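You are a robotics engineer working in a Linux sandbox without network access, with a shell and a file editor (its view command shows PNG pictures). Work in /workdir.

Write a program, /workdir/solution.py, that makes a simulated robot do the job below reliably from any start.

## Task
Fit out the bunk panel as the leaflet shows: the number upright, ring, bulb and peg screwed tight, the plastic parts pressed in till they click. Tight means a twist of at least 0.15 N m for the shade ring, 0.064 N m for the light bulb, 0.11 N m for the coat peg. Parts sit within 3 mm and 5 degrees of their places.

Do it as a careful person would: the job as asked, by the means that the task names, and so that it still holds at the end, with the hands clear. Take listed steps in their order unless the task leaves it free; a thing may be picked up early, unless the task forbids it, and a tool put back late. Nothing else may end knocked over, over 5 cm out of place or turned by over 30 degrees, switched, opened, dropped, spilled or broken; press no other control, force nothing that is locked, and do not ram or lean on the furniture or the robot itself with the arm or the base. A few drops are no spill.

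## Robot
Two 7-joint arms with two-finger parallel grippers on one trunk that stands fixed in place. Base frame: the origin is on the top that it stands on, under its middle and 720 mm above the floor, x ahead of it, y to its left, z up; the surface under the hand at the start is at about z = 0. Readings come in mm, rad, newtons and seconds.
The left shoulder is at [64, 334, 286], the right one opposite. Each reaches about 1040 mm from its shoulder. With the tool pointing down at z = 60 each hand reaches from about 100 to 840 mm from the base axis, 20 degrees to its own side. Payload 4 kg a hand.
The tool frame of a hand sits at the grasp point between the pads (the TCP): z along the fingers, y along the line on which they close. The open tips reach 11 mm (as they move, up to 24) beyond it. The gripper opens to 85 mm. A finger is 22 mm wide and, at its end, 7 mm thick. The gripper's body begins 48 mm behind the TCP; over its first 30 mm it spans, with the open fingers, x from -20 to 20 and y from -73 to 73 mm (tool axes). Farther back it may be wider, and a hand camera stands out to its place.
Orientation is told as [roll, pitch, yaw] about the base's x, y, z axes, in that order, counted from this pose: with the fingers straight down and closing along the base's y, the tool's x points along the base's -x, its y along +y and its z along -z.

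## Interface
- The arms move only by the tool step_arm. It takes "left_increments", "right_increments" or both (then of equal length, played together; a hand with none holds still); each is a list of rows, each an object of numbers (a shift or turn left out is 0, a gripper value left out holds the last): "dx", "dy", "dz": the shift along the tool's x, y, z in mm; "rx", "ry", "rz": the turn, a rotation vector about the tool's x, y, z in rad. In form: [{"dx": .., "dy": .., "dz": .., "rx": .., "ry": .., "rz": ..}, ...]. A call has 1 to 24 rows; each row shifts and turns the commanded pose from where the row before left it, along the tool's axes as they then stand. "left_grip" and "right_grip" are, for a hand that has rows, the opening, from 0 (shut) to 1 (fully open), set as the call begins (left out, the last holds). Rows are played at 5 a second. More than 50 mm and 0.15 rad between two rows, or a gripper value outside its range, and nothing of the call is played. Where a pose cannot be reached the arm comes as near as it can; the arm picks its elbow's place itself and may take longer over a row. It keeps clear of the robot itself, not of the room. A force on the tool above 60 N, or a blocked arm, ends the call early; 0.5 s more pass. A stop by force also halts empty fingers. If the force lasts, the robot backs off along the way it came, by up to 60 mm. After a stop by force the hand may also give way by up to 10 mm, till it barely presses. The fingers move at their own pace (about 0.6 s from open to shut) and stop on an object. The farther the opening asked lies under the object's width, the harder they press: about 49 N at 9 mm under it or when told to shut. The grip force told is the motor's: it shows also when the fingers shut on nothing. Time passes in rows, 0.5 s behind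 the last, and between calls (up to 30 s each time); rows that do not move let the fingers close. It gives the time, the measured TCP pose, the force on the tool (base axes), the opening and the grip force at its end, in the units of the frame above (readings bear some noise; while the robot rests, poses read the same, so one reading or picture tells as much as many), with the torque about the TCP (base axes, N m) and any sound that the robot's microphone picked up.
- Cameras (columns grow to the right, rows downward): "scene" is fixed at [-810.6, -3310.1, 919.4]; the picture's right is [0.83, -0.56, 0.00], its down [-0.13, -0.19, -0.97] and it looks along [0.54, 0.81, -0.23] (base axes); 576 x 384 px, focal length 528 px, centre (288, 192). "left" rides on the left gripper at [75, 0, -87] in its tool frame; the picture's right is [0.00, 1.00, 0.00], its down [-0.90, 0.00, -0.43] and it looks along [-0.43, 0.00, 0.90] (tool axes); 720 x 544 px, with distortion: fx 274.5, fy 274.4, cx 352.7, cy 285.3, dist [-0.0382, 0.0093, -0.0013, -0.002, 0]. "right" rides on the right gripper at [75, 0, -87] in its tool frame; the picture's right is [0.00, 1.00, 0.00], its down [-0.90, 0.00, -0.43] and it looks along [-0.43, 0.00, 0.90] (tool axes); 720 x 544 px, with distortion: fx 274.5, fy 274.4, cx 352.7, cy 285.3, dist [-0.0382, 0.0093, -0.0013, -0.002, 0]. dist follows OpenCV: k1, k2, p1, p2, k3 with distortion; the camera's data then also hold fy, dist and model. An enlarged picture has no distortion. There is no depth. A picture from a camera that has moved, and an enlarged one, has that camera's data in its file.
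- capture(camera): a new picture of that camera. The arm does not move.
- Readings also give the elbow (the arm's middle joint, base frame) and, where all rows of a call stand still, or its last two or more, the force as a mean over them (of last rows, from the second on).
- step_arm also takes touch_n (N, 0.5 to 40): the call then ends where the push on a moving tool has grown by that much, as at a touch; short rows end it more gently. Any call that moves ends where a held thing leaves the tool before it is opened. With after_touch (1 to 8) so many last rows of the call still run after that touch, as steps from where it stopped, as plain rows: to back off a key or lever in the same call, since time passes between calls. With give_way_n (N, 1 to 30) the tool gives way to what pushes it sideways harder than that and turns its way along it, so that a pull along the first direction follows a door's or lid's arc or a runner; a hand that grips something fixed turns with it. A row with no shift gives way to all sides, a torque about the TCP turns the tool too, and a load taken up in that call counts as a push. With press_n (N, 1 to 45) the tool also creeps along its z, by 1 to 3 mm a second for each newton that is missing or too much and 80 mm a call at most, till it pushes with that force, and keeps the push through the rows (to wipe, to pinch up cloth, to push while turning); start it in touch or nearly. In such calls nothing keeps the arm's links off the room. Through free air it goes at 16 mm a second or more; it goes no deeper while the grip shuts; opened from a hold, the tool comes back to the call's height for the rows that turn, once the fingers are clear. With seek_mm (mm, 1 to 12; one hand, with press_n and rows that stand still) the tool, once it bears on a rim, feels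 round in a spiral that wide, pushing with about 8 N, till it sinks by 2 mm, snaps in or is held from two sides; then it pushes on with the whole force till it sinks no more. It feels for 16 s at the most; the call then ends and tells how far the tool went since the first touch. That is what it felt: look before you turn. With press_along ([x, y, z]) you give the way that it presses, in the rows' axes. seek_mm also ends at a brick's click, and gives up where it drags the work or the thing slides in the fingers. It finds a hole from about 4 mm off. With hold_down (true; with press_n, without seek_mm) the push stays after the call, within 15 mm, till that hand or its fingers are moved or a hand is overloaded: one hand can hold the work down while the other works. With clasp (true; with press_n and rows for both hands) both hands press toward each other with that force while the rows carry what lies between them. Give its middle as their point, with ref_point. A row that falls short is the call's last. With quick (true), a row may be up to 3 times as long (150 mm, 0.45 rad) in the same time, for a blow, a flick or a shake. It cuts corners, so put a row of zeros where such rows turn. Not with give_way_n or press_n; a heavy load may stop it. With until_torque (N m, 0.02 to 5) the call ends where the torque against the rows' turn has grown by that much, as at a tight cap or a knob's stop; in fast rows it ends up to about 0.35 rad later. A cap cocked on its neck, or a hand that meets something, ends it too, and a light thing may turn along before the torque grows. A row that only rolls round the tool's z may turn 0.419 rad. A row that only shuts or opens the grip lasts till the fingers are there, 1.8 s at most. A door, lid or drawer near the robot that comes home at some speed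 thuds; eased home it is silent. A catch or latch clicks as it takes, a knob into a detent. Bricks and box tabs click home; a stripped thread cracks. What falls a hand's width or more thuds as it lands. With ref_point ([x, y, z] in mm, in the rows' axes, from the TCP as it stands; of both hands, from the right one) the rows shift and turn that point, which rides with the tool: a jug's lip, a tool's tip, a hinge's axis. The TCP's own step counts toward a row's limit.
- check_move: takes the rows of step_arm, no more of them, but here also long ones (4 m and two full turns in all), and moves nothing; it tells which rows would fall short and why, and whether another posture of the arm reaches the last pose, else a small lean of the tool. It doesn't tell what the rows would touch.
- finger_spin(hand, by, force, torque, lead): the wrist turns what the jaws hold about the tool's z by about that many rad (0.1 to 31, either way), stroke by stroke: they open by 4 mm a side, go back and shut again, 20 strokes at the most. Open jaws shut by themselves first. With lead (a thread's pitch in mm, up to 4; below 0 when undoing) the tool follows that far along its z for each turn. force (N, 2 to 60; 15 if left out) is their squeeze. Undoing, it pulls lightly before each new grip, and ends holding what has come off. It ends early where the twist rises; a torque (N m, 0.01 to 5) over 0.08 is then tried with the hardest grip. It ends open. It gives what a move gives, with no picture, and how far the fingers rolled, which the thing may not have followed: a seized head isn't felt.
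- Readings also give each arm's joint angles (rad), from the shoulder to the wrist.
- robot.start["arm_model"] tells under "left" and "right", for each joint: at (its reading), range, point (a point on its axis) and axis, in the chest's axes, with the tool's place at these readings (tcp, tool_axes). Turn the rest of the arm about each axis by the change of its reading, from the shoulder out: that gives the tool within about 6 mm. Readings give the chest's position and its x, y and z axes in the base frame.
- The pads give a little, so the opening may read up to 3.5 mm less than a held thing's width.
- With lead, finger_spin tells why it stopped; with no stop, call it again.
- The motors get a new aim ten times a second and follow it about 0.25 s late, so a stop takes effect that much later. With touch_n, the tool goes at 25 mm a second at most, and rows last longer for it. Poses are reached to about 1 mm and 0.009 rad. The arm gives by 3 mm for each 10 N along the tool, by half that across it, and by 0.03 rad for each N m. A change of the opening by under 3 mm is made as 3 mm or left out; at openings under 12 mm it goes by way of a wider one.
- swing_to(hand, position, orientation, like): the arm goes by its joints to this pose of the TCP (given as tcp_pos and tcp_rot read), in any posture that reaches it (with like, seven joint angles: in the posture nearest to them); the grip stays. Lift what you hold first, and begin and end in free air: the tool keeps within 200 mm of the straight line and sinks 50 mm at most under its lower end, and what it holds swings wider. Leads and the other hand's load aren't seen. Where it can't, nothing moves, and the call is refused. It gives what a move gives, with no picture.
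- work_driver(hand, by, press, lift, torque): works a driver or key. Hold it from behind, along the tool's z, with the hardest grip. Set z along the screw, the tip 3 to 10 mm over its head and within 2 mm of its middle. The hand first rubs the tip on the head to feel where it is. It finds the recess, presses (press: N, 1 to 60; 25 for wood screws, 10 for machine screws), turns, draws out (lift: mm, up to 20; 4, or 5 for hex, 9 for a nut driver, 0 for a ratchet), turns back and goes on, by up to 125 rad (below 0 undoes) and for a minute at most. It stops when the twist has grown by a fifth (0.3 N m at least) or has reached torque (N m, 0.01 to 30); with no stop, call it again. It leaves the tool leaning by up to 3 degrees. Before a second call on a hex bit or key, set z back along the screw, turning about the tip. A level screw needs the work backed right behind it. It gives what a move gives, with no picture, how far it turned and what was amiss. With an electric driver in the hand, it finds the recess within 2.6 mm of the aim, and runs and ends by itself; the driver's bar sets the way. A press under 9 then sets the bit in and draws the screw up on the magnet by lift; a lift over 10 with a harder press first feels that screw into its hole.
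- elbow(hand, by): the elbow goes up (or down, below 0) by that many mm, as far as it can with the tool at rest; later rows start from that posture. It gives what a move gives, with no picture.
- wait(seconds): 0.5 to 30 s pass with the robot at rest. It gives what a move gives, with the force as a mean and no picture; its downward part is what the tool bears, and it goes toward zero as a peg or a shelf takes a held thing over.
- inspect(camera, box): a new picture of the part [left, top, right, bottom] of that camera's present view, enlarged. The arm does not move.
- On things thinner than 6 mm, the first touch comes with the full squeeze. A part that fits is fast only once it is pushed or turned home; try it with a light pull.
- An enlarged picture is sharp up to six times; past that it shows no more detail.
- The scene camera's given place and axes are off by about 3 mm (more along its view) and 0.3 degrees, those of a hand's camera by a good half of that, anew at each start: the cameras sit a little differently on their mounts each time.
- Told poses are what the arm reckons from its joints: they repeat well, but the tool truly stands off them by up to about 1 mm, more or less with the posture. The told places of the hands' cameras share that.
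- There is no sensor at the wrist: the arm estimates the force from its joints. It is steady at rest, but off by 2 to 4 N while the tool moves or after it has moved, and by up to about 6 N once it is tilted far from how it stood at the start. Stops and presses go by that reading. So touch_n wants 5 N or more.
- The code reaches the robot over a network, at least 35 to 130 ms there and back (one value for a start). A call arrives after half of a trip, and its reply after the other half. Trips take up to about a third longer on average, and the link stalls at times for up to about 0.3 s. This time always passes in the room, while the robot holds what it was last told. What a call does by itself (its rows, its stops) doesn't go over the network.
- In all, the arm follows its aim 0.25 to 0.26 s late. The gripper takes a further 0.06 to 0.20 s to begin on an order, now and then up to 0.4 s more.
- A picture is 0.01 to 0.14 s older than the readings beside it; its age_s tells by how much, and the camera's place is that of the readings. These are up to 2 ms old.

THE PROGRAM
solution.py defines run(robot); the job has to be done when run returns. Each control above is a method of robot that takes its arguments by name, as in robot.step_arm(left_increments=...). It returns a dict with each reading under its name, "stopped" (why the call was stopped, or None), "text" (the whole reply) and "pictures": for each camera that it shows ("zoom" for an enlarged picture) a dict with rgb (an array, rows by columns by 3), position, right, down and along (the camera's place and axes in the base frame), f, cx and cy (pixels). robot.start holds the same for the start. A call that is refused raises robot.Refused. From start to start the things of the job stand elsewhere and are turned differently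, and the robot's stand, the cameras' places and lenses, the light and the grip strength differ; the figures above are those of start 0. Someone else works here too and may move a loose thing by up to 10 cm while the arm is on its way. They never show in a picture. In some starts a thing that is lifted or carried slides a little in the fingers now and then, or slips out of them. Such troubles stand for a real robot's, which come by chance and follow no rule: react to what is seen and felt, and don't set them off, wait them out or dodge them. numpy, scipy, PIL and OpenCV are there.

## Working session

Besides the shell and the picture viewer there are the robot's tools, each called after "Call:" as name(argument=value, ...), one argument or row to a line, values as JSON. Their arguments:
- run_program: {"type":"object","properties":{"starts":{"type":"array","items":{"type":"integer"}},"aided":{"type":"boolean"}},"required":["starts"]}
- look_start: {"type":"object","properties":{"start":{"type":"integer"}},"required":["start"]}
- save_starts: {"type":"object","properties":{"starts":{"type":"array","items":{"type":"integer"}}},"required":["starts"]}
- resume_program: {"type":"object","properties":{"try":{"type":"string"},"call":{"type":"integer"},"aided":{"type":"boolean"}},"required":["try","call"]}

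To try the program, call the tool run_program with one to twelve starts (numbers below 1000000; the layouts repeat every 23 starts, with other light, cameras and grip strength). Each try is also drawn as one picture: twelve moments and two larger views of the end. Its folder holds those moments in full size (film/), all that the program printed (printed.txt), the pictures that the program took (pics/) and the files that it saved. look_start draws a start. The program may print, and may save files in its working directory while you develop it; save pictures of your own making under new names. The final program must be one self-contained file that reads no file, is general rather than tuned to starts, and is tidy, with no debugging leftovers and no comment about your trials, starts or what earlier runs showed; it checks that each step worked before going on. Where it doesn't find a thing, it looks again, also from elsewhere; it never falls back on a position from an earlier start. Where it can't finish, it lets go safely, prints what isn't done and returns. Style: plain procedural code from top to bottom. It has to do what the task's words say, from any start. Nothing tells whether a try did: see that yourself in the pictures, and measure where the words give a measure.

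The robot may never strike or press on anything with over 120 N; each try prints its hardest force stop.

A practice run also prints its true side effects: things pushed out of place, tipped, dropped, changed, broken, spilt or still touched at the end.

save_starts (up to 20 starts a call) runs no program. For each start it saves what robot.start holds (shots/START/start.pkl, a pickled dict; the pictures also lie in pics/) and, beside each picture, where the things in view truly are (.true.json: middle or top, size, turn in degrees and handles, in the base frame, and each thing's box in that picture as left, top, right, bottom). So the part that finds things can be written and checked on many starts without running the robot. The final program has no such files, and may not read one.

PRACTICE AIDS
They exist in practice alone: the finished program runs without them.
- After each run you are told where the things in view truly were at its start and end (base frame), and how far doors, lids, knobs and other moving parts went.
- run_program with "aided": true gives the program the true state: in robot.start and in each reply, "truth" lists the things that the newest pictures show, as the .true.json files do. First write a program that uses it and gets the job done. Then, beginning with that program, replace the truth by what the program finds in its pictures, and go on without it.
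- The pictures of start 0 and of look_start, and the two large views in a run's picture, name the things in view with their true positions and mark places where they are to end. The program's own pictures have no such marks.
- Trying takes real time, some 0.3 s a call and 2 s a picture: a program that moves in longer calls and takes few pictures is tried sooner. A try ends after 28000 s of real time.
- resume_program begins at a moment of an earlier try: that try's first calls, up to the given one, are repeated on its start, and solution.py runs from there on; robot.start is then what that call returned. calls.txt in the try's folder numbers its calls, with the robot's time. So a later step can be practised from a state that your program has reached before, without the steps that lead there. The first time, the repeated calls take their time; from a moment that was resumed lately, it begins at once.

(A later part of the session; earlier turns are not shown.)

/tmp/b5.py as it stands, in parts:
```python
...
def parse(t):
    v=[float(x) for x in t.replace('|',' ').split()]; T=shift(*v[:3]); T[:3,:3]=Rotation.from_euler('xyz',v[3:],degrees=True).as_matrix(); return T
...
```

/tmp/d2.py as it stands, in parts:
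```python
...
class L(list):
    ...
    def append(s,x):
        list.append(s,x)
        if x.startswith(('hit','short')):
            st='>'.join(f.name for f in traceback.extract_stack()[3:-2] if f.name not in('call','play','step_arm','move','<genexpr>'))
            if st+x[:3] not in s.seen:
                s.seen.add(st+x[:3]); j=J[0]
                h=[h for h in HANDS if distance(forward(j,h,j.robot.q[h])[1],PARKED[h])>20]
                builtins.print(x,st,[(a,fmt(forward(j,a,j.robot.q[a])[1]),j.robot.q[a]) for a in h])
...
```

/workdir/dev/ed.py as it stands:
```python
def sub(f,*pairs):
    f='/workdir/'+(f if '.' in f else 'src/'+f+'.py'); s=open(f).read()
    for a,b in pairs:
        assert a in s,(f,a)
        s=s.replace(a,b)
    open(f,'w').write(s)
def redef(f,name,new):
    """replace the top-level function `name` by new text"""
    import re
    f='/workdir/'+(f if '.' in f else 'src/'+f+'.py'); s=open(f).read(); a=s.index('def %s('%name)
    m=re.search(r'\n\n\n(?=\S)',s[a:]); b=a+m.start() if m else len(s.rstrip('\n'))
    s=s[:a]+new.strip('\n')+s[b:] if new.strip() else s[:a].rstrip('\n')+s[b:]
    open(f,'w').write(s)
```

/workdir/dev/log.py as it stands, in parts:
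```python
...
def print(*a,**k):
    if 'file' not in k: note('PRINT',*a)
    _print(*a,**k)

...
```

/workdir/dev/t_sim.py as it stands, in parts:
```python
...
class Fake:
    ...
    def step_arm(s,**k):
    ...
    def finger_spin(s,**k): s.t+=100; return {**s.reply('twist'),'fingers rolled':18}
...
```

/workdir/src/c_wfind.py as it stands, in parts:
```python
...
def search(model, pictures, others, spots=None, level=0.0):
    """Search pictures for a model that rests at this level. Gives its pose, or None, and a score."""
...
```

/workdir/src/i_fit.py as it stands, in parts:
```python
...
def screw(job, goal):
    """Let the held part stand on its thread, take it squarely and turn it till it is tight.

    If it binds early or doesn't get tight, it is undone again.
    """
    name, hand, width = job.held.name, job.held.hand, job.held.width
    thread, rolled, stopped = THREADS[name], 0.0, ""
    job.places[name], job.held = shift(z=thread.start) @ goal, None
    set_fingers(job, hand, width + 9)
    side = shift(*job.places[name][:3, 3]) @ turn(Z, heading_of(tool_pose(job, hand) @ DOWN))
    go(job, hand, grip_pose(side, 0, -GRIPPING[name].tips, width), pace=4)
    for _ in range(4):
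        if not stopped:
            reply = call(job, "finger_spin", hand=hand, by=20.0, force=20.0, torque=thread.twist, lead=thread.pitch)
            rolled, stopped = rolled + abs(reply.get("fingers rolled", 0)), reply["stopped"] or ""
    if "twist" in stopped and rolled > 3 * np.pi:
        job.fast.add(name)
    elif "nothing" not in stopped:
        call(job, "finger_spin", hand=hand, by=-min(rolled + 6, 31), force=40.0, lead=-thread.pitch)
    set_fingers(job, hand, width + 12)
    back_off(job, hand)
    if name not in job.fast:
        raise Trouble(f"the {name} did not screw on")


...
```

Call:
resume_program(
  try="028_start70",
  call=162,
)

```text
start 70: the program ran to its end; ended at 615 s after 85 calls; force stops 0; side effects: bunk bulb is still touched; picture: runs/031_start70/film.png
truly, at the start (base frame, mm): bunk panel middle [300.0, 202.0, 18.0], turned 96.0 degrees; lamp shade middle [552.0, -42.0, 7.0], turned 161.0 degrees; shelf bracket middle [221.0, 570.0, 40.0], turned -86.0 degrees; shelf bracket middle [227.0, 490.0, 40.0], turned -86.0 degrees; phone ledge middle [316.0, 506.0, 38.0], turned -86.0 degrees; lamp holder middle [300.0, -40.0, 24.0], turned -69.0 degrees; shade ring middle [105.0, 687.0, 11.0], turned 125.0 degrees; light bulb middle [225.0, -170.0, 18.0], turned -95.0 degrees; module frame middle [123.0, -62.0, 9.0], turned -151.0 degrees; touch switch module middle [399.0, -220.0, 12.0], turned 41.0 degrees; wide port module middle [295.0, -115.0, 12.0], turned 73.0 degrees; slim port module middle [145.0, 56.0, 12.0], turned 88.0 degrees; cover plate middle [75.0, -195.0, 6.0], turned -12.0 degrees; bed number tile middle [322.0, -297.0, 12.0], turned 59.0 degrees; coat peg middle [417.0, 398.0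, 14.0], turned -117.0 degrees; slotted block middle [266.0, 503.0, 9.0], turned -86.0 degrees
truly, at the end (base frame, mm): bunk panel middle [300.0, 201.0, 18.0], turned 95.0 degrees; lamp shade middle [263.0, 98.0, 39.0], turned -172.0 degrees; shelf bracket middle [221.0, 570.0, 40.0], turned -86.0 degrees; shelf bracket middle [227.0, 490.0, 40.0], turned -86.0 degrees; phone ledge middle [316.0, 506.0, 38.0], turned -86.0 degrees; lamp holder middle [263.0, 99.0, 34.0], turned -85.0 degrees; shade ring middle [263.0, 99.0, 45.0], turned -12.0 degrees; light bulb middle [263.0, 99.0, 76.0], turned -44.0 degrees; module frame middle [123.0, -62.0, 9.0], turned -151.0 degrees; touch switch module middle [399.0, -220.0, 12.0], turned 41.0 degrees; wide port module middle [295.0, -115.0, 12.0], turned 73.0 degrees; slim port module middle [145.0, 56.0, 12.0], turned 88.0 degrees; cover plate middle [75.0, -195.0, 6.0], turned -12.0 degrees; coat peg middle [417.0, 398.0, 14.0], turned -117.0 degrees; bulb stand middle [377.0, -7.0, 11.0], turned -90.0 degrees; slotted block middle [266.0, 503.0, 9.0], turned -86.0 degrees
gap 63.6 43.2 29.8
0.01:-0.03 0.03:0.00 0.04:-0.12 0.05:-0.05 0.07:-0.01 0.08:-0.05 0.10:0.09 0.11:0.49 None
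0.02:-0.30 -0.08:-0.14 -0.18:-0.18 -0.28:-0.17 -0.38:-0.11 -0.48:-0.22 -0.58:-0.15 -0.68:-0.21 -0.78:-0.16 None
-0.73:-0.17 -0.68:-0.16 -0.64:-0.08 -0.62:-0.21 -0.60:-0.29 -0.58:-0.09 -0.57:-0.16 -0.55:-0.06 -0.54:0.00 -0.53:-0.01 -0.51:-0.07 None
-0.46:-0.04 -0.41:-0.16 -0.36:-0.21 -0.31:-0.06 -0.26:-0.03 -0.21:0.00 -0.16:-0.03 -0.11:-0.10 -0.06:-0.04 -0.02:0.00 0.03:-0.17 0.08:-0.01 0.12:0.51 0.16:0.75 None
```

```bash
cd /workdir; cat > solution.py <<'E'
import numpy as np
def run(robot):
    s=robot.start
    hand=min(('left','right'),key=lambda h:s[h+'_tcp_pos'][2])
    gap=s[hand+'_finger_gap']; bulb=gap>60; name='light bulb' if bulb else 'coat peg'
    def step(rows,**k): return robot.step_arm(**{hand+'_increments':rows},**k)
    def true():
        r=robot.capture(camera=hand); t=r['truth']; t=t['things'] if isinstance(t,dict) and 'things' in t else t
        return [x for x in t if x['name']==name][0]
    t=true(); print(t)
    ang=lambda:[v for k,v in true().items() if 'turn' in k]
    r=step([{}]*5,**{hand+'_grip':max(0,(gap-(30 if bulb else 30))/85)})
    print('gap',gap,r[hand+'_finger_gap'],r[hand+'_grip_force'],ang())
    y0=r[hand+'_tcp_rot'][2]
    def go(ds):
        out=[]
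        for d in ds:
            r=step([{'rz':d},{},{}]); out.append((-(r[hand+'_tcp_rot'][2]-y0),r[hand+'_torque'][2]))
        return np.array(out)
    A=[];B=[]
    for i in range(3):
        B.append(go([-0.015]*60)); a=ang()
        A.append(go([0.015]*60)); print(a,ang(),round(A[-1][-1,0],2))
    for tag,D in (('back',np.vstack(B)),('fwd',np.vstack(A))):
        print(tag,' '.join('%.1f:%.3f'%(lo,D[(D[:,0]>=lo)&(D[:,0]<lo+.1),1].mean()) for lo in np.arange(-.9,.05,.1) if ((D[:,0]>=lo)&(D[:,0]<lo+.1)).sum()>3))
    step([{}]*4,**{hand+'_grip':gap/85})
    for tq in (0.064,0.1,0.1,0.14,0.2,0.3):
        r=robot.finger_spin(hand=hand,by=3,force=20,torque=tq,lead=2.8); print(tq,r['fingers rolled'],r['stopped'][:40] if r['stopped'] else None,r.get('heard'),ang())
E
```

```text
(no output)
```

Call:
resume_program(
  try="028_start70",
  call=162,
  aided=true,
)

```text
start 70: the program ran to its end; ended at 991 s after 382 calls; force stops 0; side effects: none; picture: runs/032_start70/film.png
truly, at the start (base frame, mm): bunk panel middle [300.0, 202.0, 18.0], turned 96.0 degrees; lamp shade middle [552.0, -42.0, 7.0], turned 161.0 degrees; shelf bracket middle [221.0, 570.0, 40.0], turned -86.0 degrees; shelf bracket middle [227.0, 490.0, 40.0], turned -86.0 degrees; phone ledge middle [316.0, 506.0, 38.0], turned -86.0 degrees; lamp holder middle [300.0, -40.0, 24.0], turned -69.0 degrees; shade ring middle [105.0, 687.0, 11.0], turned 125.0 degrees; light bulb middle [225.0, -170.0, 18.0], turned -95.0 degrees; module frame middle [123.0, -62.0, 9.0], turned -151.0 degrees; touch switch module middle [399.0, -220.0, 12.0], turned 41.0 degrees; wide port module middle [295.0, -115.0, 12.0], turned 73.0 degrees; slim port module middle [145.0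, 56.0, 12.0], turned 88.0 degrees; cover plate middle [75.0, -195.0, 6.0], turned -12.0 degrees; bed number tile middle [322.0, -297.0, 12.0], turned 59.0 degrees; coat peg middle [417.0, 398.0, 14.0], turned -117.0 degrees; slotted block middle [266.0, 503.0, 9.0], turned -86.0 degrees
truly, at the end (base frame, mm): bunk panel middle [308.0, 200.0, 18.0], turned 84.0 degrees; lamp shade middle [252.0, 107.0, 39.0], turned 177.0 degrees; shelf bracket middle [221.0, 570.0, 40.0], turned -86.0 degrees; shelf bracket middle [227.0, 490.0, 40.0], turned -86.0 degrees; phone ledge middle [316.0, 506.0, 38.0], turned -86.0 degrees; lamp holder middle [252.0, 107.0, 34.0], turned -96.0 degrees; shade ring middle [252.0, 107.0, 45.0], turned -22.0 degrees; light bulb middle [252.0, 107.0, 76.0], turned -53.0 degrees; module frame middle [123.0, -62.0, 9.0], turned -151.0 degrees; wide port module middle [295.0, -115.0, 12.0], turned 73.0 degrees; slim port module middle [145.0, 56.0, 12.0], turned 88.0 degrees; coat peg middle [417.0, 398.0, 14.0], turned -117.0 degrees; bulb stand middle [377.0, -7.0, 11.0], turned -90.0 degrees; slotted block middle [266.0, 503.0, 9.0], turned -86.0 degrees; leaflet middle [600.0, 286.0, 133.0], turned -97.0 degrees
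{'name': 'light bulb', 'centre': [263.0, 99.0, 76.0], 'size': [45.0, 45.0, 76.0], 'yaw': -38.0, 'tilt': 0, 'foot_top_z': [38.0, 114.0]}
gap 63.6 43.2 39.5 []
[] [] -0.0
[] [] -0.0
[] [] -0.0
back -0.9:-0.177 -0.8:-0.169 -0.7:-0.131 -0.6:-0.133 -0.5:-0.164 -0.4:-0.155 -0.3:-0.212 -0.2:-0.252 -0.1:-0.244
fwd -0.9:-0.143 -0.8:-0.173 -0.7:-0.192 -0.6:-0.173 -0.5:-0.179 -0.4:-0.172 -0.3:-0.121 -0.2:-0.112 -0.1:-0.079
0.064 0.0 the twist at the wrist rose to the torqu None []
0.1 0.035 the twist at the wrist rose to the torqu None []
0.1 0.035 the twist at the wrist rose to the torqu None []
0.14 0.035 the twist at the wrist rose to the torqu None []
0.2 0.035 the twist at the wrist rose to the torqu None []
0.3 0.035 the twist at the wrist rose to the torqu None []
```

```bash
cd /workdir; grep -h "TEXT fingers rolled" runs/*/log.txt | grep -o "stopped: [^|]*" | cut -c1-200 | sort | uniq -c; python3 - <<'E'
import glob,re,collections
D=collections.defaultdict(list)
for d in sorted(glob.glob('/workdir/runs/02[138]_start*')):
    tot=collections.defaultdict(float)
    for l in open(d+'/log.txt'):
        m=re.search(r"finger_spin.*'lead': ([\d.-]+).*'fingers rolled': ([\d.-]+)",l)
        if m: tot[m.group(1)]+=float(m.group(2))
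    for k,v in tot.items(): D[k].append(round(v,1))
for k,v in D.items(): print(k,sorted(v))
E
```

```text
     40 stopped: the twist at the wrist rose to the torque asked for
2.0 [18.4, 18.4, 18.5, 18.6, 18.6, 18.7, 18.7, 18.7, 18.7, 18.7, 18.7, 18.7, 18.7, 18.7, 18.7, 18.7, 18.7, 18.8, 18.8, 18.8, 18.8, 18.8, 18.8, 18.8, 18.8, 18.8, 18.9, 18.9, 18.9, 18.9, 18.9, 18.9]
2.8 [18.0, 18.2, 18.2, 18.2, 18.2, 18.2, 18.3, 18.3, 18.3, 18.3, 18.4, 18.4, 18.5, 18.5, 18.6, 18.6, 18.6, 18.6, 18.6, 18.7, 18.7, 18.7, 18.7, 18.7, 18.7, 18.7, 18.7, 18.7, 18.7, 18.7, 18.7, 21.4]
1.0 [24.5, 24.5, 24.6, 24.6, 24.6, 24.6, 24.6, 24.6, 24.6, 24.6, 24.6, 24.6, 24.6, 24.7, 24.7, 24.7, 24.7, 24.8, 24.8, 24.8, 24.8, 24.9, 24.9, 24.9, 24.9, 24.9, 25.0, 25.0, 25.0]
```

```bash
cd /workdir; python3 - <<'E'
exec(open('/workdir/dev/ed.py').read())
sub('i_fit',('if "twist" in stopped and rolled > 3 * np.pi:','if "torque asked" in stopped and rolled > 3 * np.pi:'))
E
awk 'length>120{print FILENAME":"FNR": "$0}' src/*.py; cat src/*.py > /tmp/all.py; python3 - <<'E'
import re,ast
s=open('/tmp/all.py').read(); t=ast.parse(s)
names=[n.name for n in t.body if isinstance(n,(ast.FunctionDef,ast.ClassDef))]+[x.id for n in t.body if isinstance(n,ast.Assign) for tt in n.targets for x in ast.walk(tt) if isinstance(x,ast.Name)]+[a.name for n in t.body if isinstance(n,(ast.Import,ast.ImportFrom)) for a in n.names]
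print([n for n in names if len(re.findall(r'\b%s\b'%re.escape(n),s))<2])
print([i for i,l in enumerate(s.split('\n')) if l!=l.rstrip()], s.count('\n\n\n\n'))
E
python3 -m pyflakes /tmp/all.py 2>&1 | head -3
```

```text
src/b_shapes.py:115:     "panel": shape("pine", 1, [box(300, 200, 0, PANEL_TOP), lathe((3, 24), (3, 36)) + [*STUD_AT, 0]], spacing=3.0, holes=[
src/b_shapes.py:151: COLUMNS = [lathe(*profile) + [60, y, 0] for y in (-330, 330) for profile in (((48, 0), (48, 200)), ((50, 170), (85, 250), (85, 340)))]
src/c_wfind.py:87:         total += weight * (np.vdot(coloured, inside) / (shown + 1) - np.vdot(coloured, around) / (np.vdot(free, around) + 1))
src/e_travel.py:185:         turned = start if i == 0 else goal if i == count - 1 else forward(job, hand, joints + share * (last - joints))[1]
src/e_travel.py:238:     """Rise toward this height, swing over with this much room and come down to a pose. Tells whether there was a way."""
src/g_plan.py:206:     options = [(plan.cost + lean_of(rest @ twin @ plan.grip) ** 2 + 3 * abs((rest @ twin @ plan.grip)[2, 1]), plan, twin)
['run', 'numpy']
[] 1
python3.13: No module named pyflakes
```

```bash
cd /workdir && ls && wc -l src/*.py && awk 'length>120 {print FILENAME": "FNR": "length}' src/*.py
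```

```text
dev
log.txt
mk.sh
pics
runs
shots
solution.py
src
start0
summ.py
summ.txt
v
    90 src/a_head.py
   166 src/b_shapes.py
   182 src/c_vision.py
   202 src/c_wfind.py
   142 src/d_kin.py
   278 src/e_travel.py
   229 src/f_look.py
   245 src/g_plan.py
   390 src/h_handle.py
   233 src/i_fit.py
  2157 total
src/b_shapes.py: 115: 122
src/b_shapes.py: 151: 134
src/c_wfind.py: 87: 125
src/e_travel.py: 185: 121
src/e_travel.py: 238: 121
src/g_plan.py: 206: 121
```

```bash
cd /workdir && cat src/a_head.py src/b_shapes.py src/c_vision.py
```

```text
"""Fit out the bunk panel as the leaflet shows.

Lengths are in mm and angles in rad. A pose is a 4 x 4 matrix in the base frame.
Each part is modelled by convex solids and is found by matching that model to pictures from the
hand cameras. A part is stood upright where needed, taken from above and measured in the fingers
before it is pressed or screwed home.
"""
from functools import lru_cache
from itertools import islice, product
from types import SimpleNamespace

import cv2
import numpy as np
from scipy.optimize import least_squares
from scipy.spatial import ConvexHull
from scipy.spatial.distance import cdist
from scipy.spatial.transform import Rotation

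X, Y, Z = np.eye(3)
HANDS = ("left", "right")


class Trouble(Exception):
    """A step did not go as planned."""


# ---------------------------------------------------------------- poses

def shift(x=0.0, y=0.0, z=0.0):
    pose = np.eye(4)
    pose[:3, 3] = x, y, z
    return pose


def turn(axis, angle=1.0):
    pose = np.eye(4)
    pose[:3, :3] = cv2.Rodrigues(np.asarray(axis, float) * angle)[0]
    return pose


def about(point, rotation):
    """The same rotation, but about this point."""
    return shift(*point) @ rotation @ shift(*-point)


def inverse(pose):
    return np.linalg.inv(pose)


def apply(pose, points):
    return np.asarray(points, float) @ pose[:3, :3].T + pose[:3, 3]


def unit(vector):
    return vector / np.maximum(np.linalg.norm(vector, axis=-1, keepdims=True), 1e-9)


def rotation_between(a, b):
    """The rotation vector, in the axes of a, that turns pose a into pose b."""
    return Rotation.from_matrix(a[:3, :3].T @ b[:3, :3]).as_rotvec()


def distance(a, b):
    return float(np.linalg.norm(a[:3, 3] - b[:3, 3]))


def angle_between(a, b):
    return float(np.arccos(np.clip((np.sum(a[:3, :3] * b[:3, :3]) - 1) / 2, -1, 1)))


def heading_of(pose):
    return np.arctan2(pose[1, 0], pose[0, 0])


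def between(a, b, share):
    """The pose part of the way along the straight move from a to b."""
    return shift(*((b[:3, 3] - a[:3, 3]) * share)) @ a @ turn(rotation_between(a, b), share)


def wrap(angle):
    return (angle + np.pi) % (2 * np.pi) - np.pi


def nudge(step):
    """A pose from a shift and a rotation vector."""
    return shift(*step[:3]) @ turn(step[3:])


DOWN = turn(Y, np.pi)


# ---------------------------------------------------------------- shapes

def box(length, width, low, high, x=0.0, y=0.0):
    return np.array([[x + i * length / 2, y + j * width / 2, z]
                     for i in (-1, 1) for j in (-1, 1) for z in (low, high)])


def plug(length, width, high):
    """A box with a lead-in chamfer at its foot."""
    return np.vstack([box(length, width, 1.5, high), box(length - 3, width - 3, 0, 1.5)])


def circle(radius, z, x=0.0, y=0.0, corners=32):
    angles = np.arange(corners) * 2 * np.pi / corners
    return np.column_stack([x + radius * np.cos(angles), y + radius * np.sin(angles), np.full(corners, z)])


def lathe(*profile):
    return np.vstack([circle(radius, z) for radius, z in profile])


def rectangle(length, width, z, x=0.0, y=0.0):
    return box(length, width, z, z, x, y)[[0, 4, 6, 2]]


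def plate(outline, thickness, across):
    """An upright plate from its outline; it is thin along the axis numbered `across`."""
    return np.vstack([np.insert(np.array(outline, float), across, side * thickness / 2, axis=1) for side in (-1, 1)])


def solid(points):
    hull = ConvexHull(points)
    return SimpleNamespace(points=hull.points[hull.vertices], planes=np.unique(hull.equations.round(5), axis=0))


def creases(points):
    """The edges of a convex solid: both ends and the normals of both faces."""
    hull = ConvexHull(points)
    normals = hull.equations[:, :3]
    for i, neighbours in enumerate(hull.neighbors):
        for corner, j in enumerate(neighbours):
            if i < j and normals[i] @ normals[j] < 0.9999:
                yield *hull.points[np.delete(hull.simplices[i], corner)], normals[i], normals[j]


def lying(corners, middle, axis, angle):
    """A body turned over by this angle, resting on the level with its middle over the origin."""
    pose = turn(axis, angle)
    x, y, _ = apply(pose, middle)
    return shift(-x, -y, -apply(pose, corners)[:, 2].min()) @ pose


def stable_rests(corners, middle, symmetry):
    """The ways in which a body can lie on a level top."""
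    angles, rests = np.radians(np.arange(360)), []
    for axis in (Y,) if symmetry >= 4 else (Y, X):
        ups = Rotation.from_rotvec(-angles[:, None] * axis).apply(Z)
        height = ((middle - corners) @ ups.T).max(axis=0)
        lowest = np.all([height <= np.roll(height, i) for i in range(-10, 11)], axis=0)
        for i in np.flatnonzero(lowest):
            if (symmetry == 1 or i <= 180) and (axis is Y or i % 180):
                rests.append(lying(corners, middle, axis, angles[i]))
    return rests


def shape(colour, symmetry, solids, marks=(), holes=(), spacing=1.5):
    """A model from convex solids, with outlines of marks and holes on its level faces.

    `symmetry` tells how many times in a full turn about its z it looks the same.
    """
    edges = [edge for points in solids for edge in creases(points)]
    for line in (*marks, *holes):
        normal = Z if line[0, 2] > 0 else -Z
        edges += [(a, b, normal, normal) for a, b in zip(line, np.roll(line, 1, axis=0))]
    samples = []
    for a, b, first, second in edges:
        count = max(1, int(np.linalg.norm(b - a) / spacing) - 1)
        samples += [(a + (b - a) * t, unit(b - a), first, second) for t in np.arange(1, count + 1) / (count + 1)]
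    corners = np.vstack(solids)
    middle = np.average([points.mean(axis=0) for points in solids], axis=0,
                        weights=[ConvexHull(points).volume for points in solids])
    return SimpleNamespace(colour=colour, symmetry=symmetry, solids=[solid(points) for points in solids],
                           holes=list(holes), edges=np.array(samples), corners=corners, middle=middle,
                           radius=np.linalg.norm(corners - middle, axis=1).max(),
                           rests=stable_rests(corners, middle, symmetry))


def outside(model, points):
    """About how far outside a model each of these points in its frame lies."""
    return np.min([(points @ body.planes[:, :3].T + body.planes[:, 3]).max(axis=1) for body in model.solids], axis=0)


ROUND = 24
PANEL_TOP = 24.0
LAMP_AT, TILE_AT, FRAME_AT, STUD_AT = (-98.0, 46.0), (-28.0, 50.0), (72.0, 48.0), (0.0, -78.0)
SLOT_X, SLOT_Y, BAY_PITCH = 85.0, -54.0, 29.0
MODULES = ("orange module", "blue module", "black module")
BRACKETS = ("left bracket", "right bracket")

MODULE_BODY = np.vstack([box(24, 32, 1.5, 28.5), box(21, 29, 0, 30)])
END_FOR_END = shift(z=30) @ turn(Y, np.pi)
GLOBE_AT = 53.5 * Z
GLOBE = [(22.5 * np.cos(a), GLOBE_AT[2] + 22.5 * np.sin(a)) for a in np.radians(np.arange(-78, 79, 13))]
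SEVEN = np.array([[-9.4, 12.4, 23], [9.5, 12.4, 23], [9.5, 8.1, 23], [0.5, -12.6, 23], [-5.6, -12.6, 23],
                  [3.2, 7.4, 23], [-9.4, 7.4, 23]])
BRACKET = shape("brown", 1, [
    plug(9, 40, 15),
    plate([(-30, 15), (13, 15), (13, 71), (3, 71), (-30, 27)], 9, 0),
    plate([(13, 15), (23, 15), (23, 43), (13, 43)], 9, 0),
    plate([(23, 15), (34, 15), (34, 71), (23, 71)], 9, 0)])

SHAPES = {
    "leaflet": shape("paper", 2, [plate([(-96, 0), (96, 0), (0, 265)], 420, 0)], spacing=8.0),
    "panel": shape("pine", 1, [box(300, 200, 0, PANEL_TOP), lathe((3, 24), (3, 36)) + [*STUD_AT, 0]], spacing=3.0, holes=[
        rectangle(28.6, 28.6, PANEL_TOP, *LAMP_AT), rectangle(28.6, 28.6, PANEL_TOP, *TILE_AT),
        rectangle(92.6, 42.6, PANEL_TOP, *FRAME_AT), rectangle(9.6, 40.6, PANEL_TOP, -SLOT_X, SLOT_Y),
        rectangle(9.6, 40.6, PANEL_TOP, SLOT_X, SLOT_Y)]),
    "block": shape("tan", 2, [box(244, 144, 0, 18)], spacing=4.0),
    "ledge": shape("teal", 2, [
        plate([(-115, 28), (115, 28), (115, 58), (105, 68), (-105, 68), (-115, 58)], 9, 1),
        box(160, 9, 0, 28), box(25, 9, 0, 28, -102.5), box(25, 9, 0, 28, 102.5)], spacing=3.0),
    **{name: BRACKET for name in BRACKETS},
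    "cover": shape("white", 2, [np.vstack([box(114, 58, 0, 11), box(112, 56, 0, 12)])], spacing=2.0,
                   holes=[rectangle(83.6, 33.6, 12)]),
    "frame": shape("grey", 2, [plug(92, 42, 14), box(108, 54, 14, 17)], spacing=2.0,
                   holes=[rectangle(24.6, 32.6, 17, i * BAY_PITCH) for i in (-1, 0, 1)]),
    "shade": shape("green", ROUND, [lathe((28.3, 0), (29.4, 13))], marks=[circle(13.4, 0), circle(27.3, 13)],
                   holes=[circle(13.4, 2)]),
    "tile": shape("red", 4, [plug(28, 28, 12), box(35.5, 35.5, 12.3, 22.7)]),
    "holder": shape("black", 4, [plug(28, 28, 14), lathe((24, 14), (24, 21), (23, 22)),
                                 lathe((13, 22), (13, 46.8), (11.8, 48))], marks=[circle(9, 48)]),
    **{name: shape(name.split()[0], 2, [MODULE_BODY]) for name in MODULES},
    "stand": shape("pine", 4, [box(48, 48, 0, 22)], holes=[rectangle(15.3, 15.3, 22)]),
    "bulb": shape("white", ROUND, [lathe((3, 0), (6.7, 3.3), (6.7, 20.8)), lathe((8.3, 20.8), (18.3, 42)),
                                   lathe(*GLOBE, (0.5, 76))], spacing=3.0),
    "ring": shape("white", ROUND, [lathe((18.6, 0), (18.6, 22))], holes=[circle(13.3, 22)]),
    "peg": shape("brown", ROUND, [lathe((11, 0), (11, 14), (8.3, 23)),
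                                  lathe((8.3, 23), (15, 27), (15, 37), (12, 40))]),
}
SHAPES["bulb"].rests = [shift(z=4)] + [lying(SHAPES["bulb"].corners, SHAPES["bulb"].middle, Y, np.radians(angle))
                                       for angle in (71, 98)]
SHAPES["tile"].rests.append(lying(SHAPES["tile"].corners, SHAPES["tile"].middle, Y, np.pi / 2))
for slim in (BRACKET, SHAPES["ledge"]):
    slim.rests = [np.eye(4)] + [rest for rest in slim.rests if abs(rest[2, 2]) < 0.9]
for fixed in ("leaflet", "panel", "block", "stand"):
    SHAPES[fixed].rests = [np.eye(4)]

MAST = [lathe((51, 0), (51, 55)), box(90, 76, 50, 90), box(210, 58, 85, 110, -31),
        np.vstack([circle(18, 105), circle(30, 780, -170)])]
COLUMNS = [lathe(*profile) + [60, y, 0] for y in (-330, 330) for profile in (((48, 0), (48, 200)), ((50, 170), (85, 250), (85, 340)))]
FIXTURES = shape(None, 1, MAST + COLUMNS, spacing=100.0)


def tip_reach(gap):
    """How far the finger tips stand out beyond the TCP at this opening."""
    return 11 + 57.15 * (np.sqrt(1 - ((gap / 2 - 5.3) / 57.15) ** 2) - 0.759)


def gripper_solids(gap):
    """The pads, fingers, links and palm in the tool's frame."""
    tip, half = tip_reach(gap), gap / 2
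    right = [box(22, 7.5, tip - 38, tip, 0, half + 3.5), box(15, 8, tip - 45, tip - 6, 0, half + 11),
             np.vstack([box(40, 38, tip - 48, tip - 40, 0, half + 15), box(40, 66, -76, -75, 0, 38)])]
    return [solid(points * [1, side, 1]) for points in right for side in (-1, 1)] + [solid(box(32, 64, -76, -49))]


# ---------------------------------------------------------------- pictures

def project(picture, points):
    local = (points - picture.pose[:3, 3]) @ picture.pose[:3, :3]
    return picture.f * local[..., :2] / np.maximum(local[..., 2:], 5.0) + picture.centre


def on_level(picture, pixel, height):
    """Where the ray through a pixel meets the level at this height."""
    ray = picture.pose[:3, :3] @ np.r_[(np.asarray(pixel) - picture.centre) / picture.f, 1.0]
    return picture.pose[:3, 3] + ray * (height - picture.pose[2, 3]) / min(ray[2], -0.05)


def camera_pose(data):
    pose = np.eye(4)
    pose[:3] = np.column_stack([data["right"], data["down"], data["along"], data["position"]])
    return pose


def lens_of(data):
    return SimpleNamespace(size=np.array(data["rgb"].shape[1::-1], float), f=data["f"],
                           centre=np.array([data["cx"], data["cy"]]))


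def take_picture(job, hand, points=None, margin=0.0):
    """An undistorted picture from a hand: its whole view, or enlarged round these points."""
    lens = job.lenses[hand]
    size = lens.size
    low, high = np.zeros(2), size
    if points is not None:
        view = SimpleNamespace(pose=tool_pose(job, hand) @ job.mount[hand], f=lens.f, centre=lens.centre)
        pixels = np.clip(project(view, np.vstack([points + s * margin * a for a in (X, Y) for s in (-1, 1)])), 0, size)
        half = size / 2 * np.clip(np.max(np.ptp(pixels, axis=0) / size) * 1.1, 0.18, 1)
        middle = np.clip((pixels.min(axis=0) + pixels.max(axis=0)) / 2, half, size - half)
        low, high = middle - half, middle + half
    data = job.robot.inspect(camera=hand, box=[int(v) for v in (*low, *high)])["pictures"]["zoom"]
    told = camera_pose(data)
    job.eyes.append(told[:3, 3])
    return SimpleNamespace(rgb=np.asarray(data["rgb"], np.float32), f=data["f"], told=told, hand=hand,
                           centre=np.array([data["cx"], data["cy"]]) - 0.5, pose=told @ job.camera_error[hand],
                           tool=told @ inverse(job.mount[hand]), gripper=gripper_solids(finger_gap(job, hand)),
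                           colours=None)


def paint(mask, pixels, value):
    corners = cv2.convexHull(np.clip(pixels * 8, -1e6, 1e6).round().astype(np.int32))
    cv2.fillConvexPoly(mask, corners, value, shift=3)


def paint_solids(mask, picture, solids, pose, value):
    for body in solids:
        points = apply(pose, body.points)
        ahead = (points - picture.pose[:3, 3]) @ picture.pose[:3, 2] > 5
        if ahead.sum() > 2:
            paint(mask, project(picture, points[ahead]), value)


# ---------------------------------------------------------------- measuring by edges

def hidden(eye, points, solids, pose, swell):
    """Which points these solids, grown by `swell` mm, hide from the eye."""
    eye, points = apply(inverse(pose), eye), apply(inverse(pose), points)
    result = np.zeros(len(points), bool)
    for body in solids:
        height = body.planes[:, :3] @ eye + body.planes[:, 3] - swell
        rate = (points - eye) @ body.planes[:, :3].T
        crossing = -height / np.where(np.abs(rate) < 1e-9, 1e-9, rate)
        enters = np.where(rate < 0, crossing, 0).max(axis=1)
        leaves = np.where(rate >= 0, crossing, 1).min(axis=1)
        result |= enters < np.minimum(leaves, 1)
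    return result


def visible_edges(model, pose, picture, others):
    """Points on the model's edges that the picture shows, the edges' normals there, and weights."""
    points, along, first, second = model.edges.transpose(1, 0, 2)
    eye = picture.pose[:3, 3]
    sight = unit(apply(inverse(pose), eye) - points)
    facing_first, facing_second = np.sum(sight * first, axis=1), np.sum(sight * second, axis=1)
    bend = np.sum(first * second, axis=1)
    outline, drawn = facing_first * facing_second < 0, bend > 0.99995
    inner = ((bend < 0.85) | drawn) & (facing_first > 0.1) & (facing_second > 0.1)
    chosen = np.flatnonzero(outline | inner)
    places = apply(pose, points[chosen])
    pixels = project(picture, places)
    keep = np.all((pixels > 6) & (pixels < np.array(picture.rgb.shape[1::-1]) - 6), axis=1)
    chosen, places = chosen[keep], places[keep]
    beside = apply(pose, points[chosen] + 0.3 * unit(first[chosen] + second[chosen]))
    keep = ~hidden(eye, beside, model.solids, pose, 0.0)
    keep &= ~hidden(eye, places, picture.gripper, picture.tool, 0.8)
    for other, other_pose in others:
        keep &= ~hidden(eye, beside, other.solids, other_pose, 0.1)
    chosen, places = chosen[keep], places[keep]
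    tangent = unit(project(picture, apply(pose, points[chosen] + along[chosen])) - project(picture, places))
    return points[chosen], tangent[:, ::-1] * [1, -1], np.where(outline | drawn, 1.0, 0.5)[chosen]


def edge_strength(picture, pixels, normals, offsets):
    """The change of colour across each edge point, at these offsets along its normal."""
    def colours(across):
        total = 0
        for along in (-3, -1.5, 0, 1.5, 3):
            at = (pixels + along * normals[:, ::-1] * [1, -1])[:, None] + across[:, None] * normals[:, None]
            total += cv2.remap(picture.rgb, at.astype(np.float32), None, cv2.INTER_LINEAR,
                               borderMode=cv2.BORDER_REPLICATE)
        return total / 5
    return np.linalg.norm(colours(offsets + 1.0) - colours(offsets - 1.0), axis=2)


def match_edges(model, pose, picture, others, reach):
    """Pair the model's visible edge points with the picture's edges within `reach` mm."""
    points, normals, weights = visible_edges(model, pose, picture, others)
    if len(points) < 5:
        return None
    places = apply(pose, points)
    pixels = project(picture, places)
    scale = picture.f / np.median((places - picture.pose[:3, 3]) @ picture.pose[:3, 2])
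    span = max(reach * scale, 2.0)
    offsets = np.linspace(-span, span, 41)
    strength = edge_strength(picture, pixels, normals, offsets)
    before, here, after = strength[:, :-2], strength[:, 1:-1], strength[:, 2:]
    worth = ((here >= before) & (here > after)) * here / (here + 25) * np.exp(-2 * (offsets[1:-1] / span) ** 2)
    best = np.arange(len(points)), worth.argmax(axis=1)
    fine = (after[best] - before[best]) / np.maximum(4 * here[best] - 2 * before[best] - 2 * after[best], 1e-6)
    found = offsets[1:-1][best[1]] + np.clip(fine, -0.5, 0.5) * (offsets[1] - offsets[0])
    clear = (worth[best] > 0) * here[best] ** 2 / (here[best] ** 2 + 10 ** 2)
    return SimpleNamespace(picture=picture, points=points, normals=normals, weights=weights, clear=clear, scale=scale,
                           span=span, strength=strength, level=np.sum(pixels * normals, axis=1), found=found)


def edge_shift(match, pose):
    """How many pixels each matched point moves along its normal when the model takes this pose."""
    return np.sum(project(match.picture, apply(pose, match.points)) * match.normals, axis=1) - match.level


def measure(model, pose, pictures, spread, others=(), axes=np.eye(4), reach=4.0):
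    """Fit a model's edges to pictures.

    `spread` tells how far the given pose may be off, in shift and turn about these axes.
    Gives the pose and the share of the model's edges that the pictures bear out.
    """
    frame = axes.copy()
    frame[:3, 3] = apply(pose, model.middle)

    def posed(step):
        return frame @ nudge(step * spread) @ inverse(frame) @ pose

    def linearised(step, within):
        matches = [m for m in (match_edges(model, posed(step), p, others, within) for p in pictures) if m]
        probes = [posed(step + 0.01 * e) for e in np.eye(6)]
        return matches, [np.column_stack([edge_shift(m, probe) for probe in probes]) / 0.01 for m in matches]

    step = np.zeros(6)
    matches, slopes = linearised(step, reach)
    random = np.random.default_rng(0)
    for width in (0.8, 0.4, 0.2, 0.1):
        trials = step + width * random.normal(size=(500, 6)) * np.linspace(0, 1, 500)[:, None] ** 0.3
        score = -0.003 * np.sum(trials ** 2, axis=1)
        for m, slope in zip(matches, slopes):
            soft = cv2.GaussianBlur(m.strength / (m.strength + 25), (0, 1), 0.3 + 2.5 * width)
            index = np.clip(np.rint(20 + 20 * trials @ slope.T / m.span), 0, 40).astype(int)
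            score += soft[np.arange(len(soft)), index] @ m.weights / sum(k.weights.sum() for k in matches)
        step = trials[score.argmax()]
    agreement = 0.0
    for within in (reach / 2.5, 1.0, 0.8):
        matches, slopes = linearised(step, within)
        if not matches:
            return pose, 0.0
        slope = np.vstack([s / m.scale for m, s in zip(matches, slopes)])
        wanted = np.concatenate([m.found / m.scale for m in matches])
        trust = np.concatenate([m.weights * m.clear for m in matches])
        noise = np.concatenate([np.full(len(m.found), max(0.3, 0.8 / m.scale, within / 3)) for m in matches])
        change = np.zeros(6)
        for _ in range(6):
            closeness = 1 / (1 + ((wanted - slope @ change) / noise) ** 2)
            weight = trust * closeness ** 2 / noise ** 2
            change = np.linalg.solve(slope.T * weight @ slope + np.eye(6), slope.T @ (weight * wanted) - step)
        step = step + change
        agreement = float(trust @ closeness / sum(m.weights.sum() for m in matches))
    return posed(step), agreement
```

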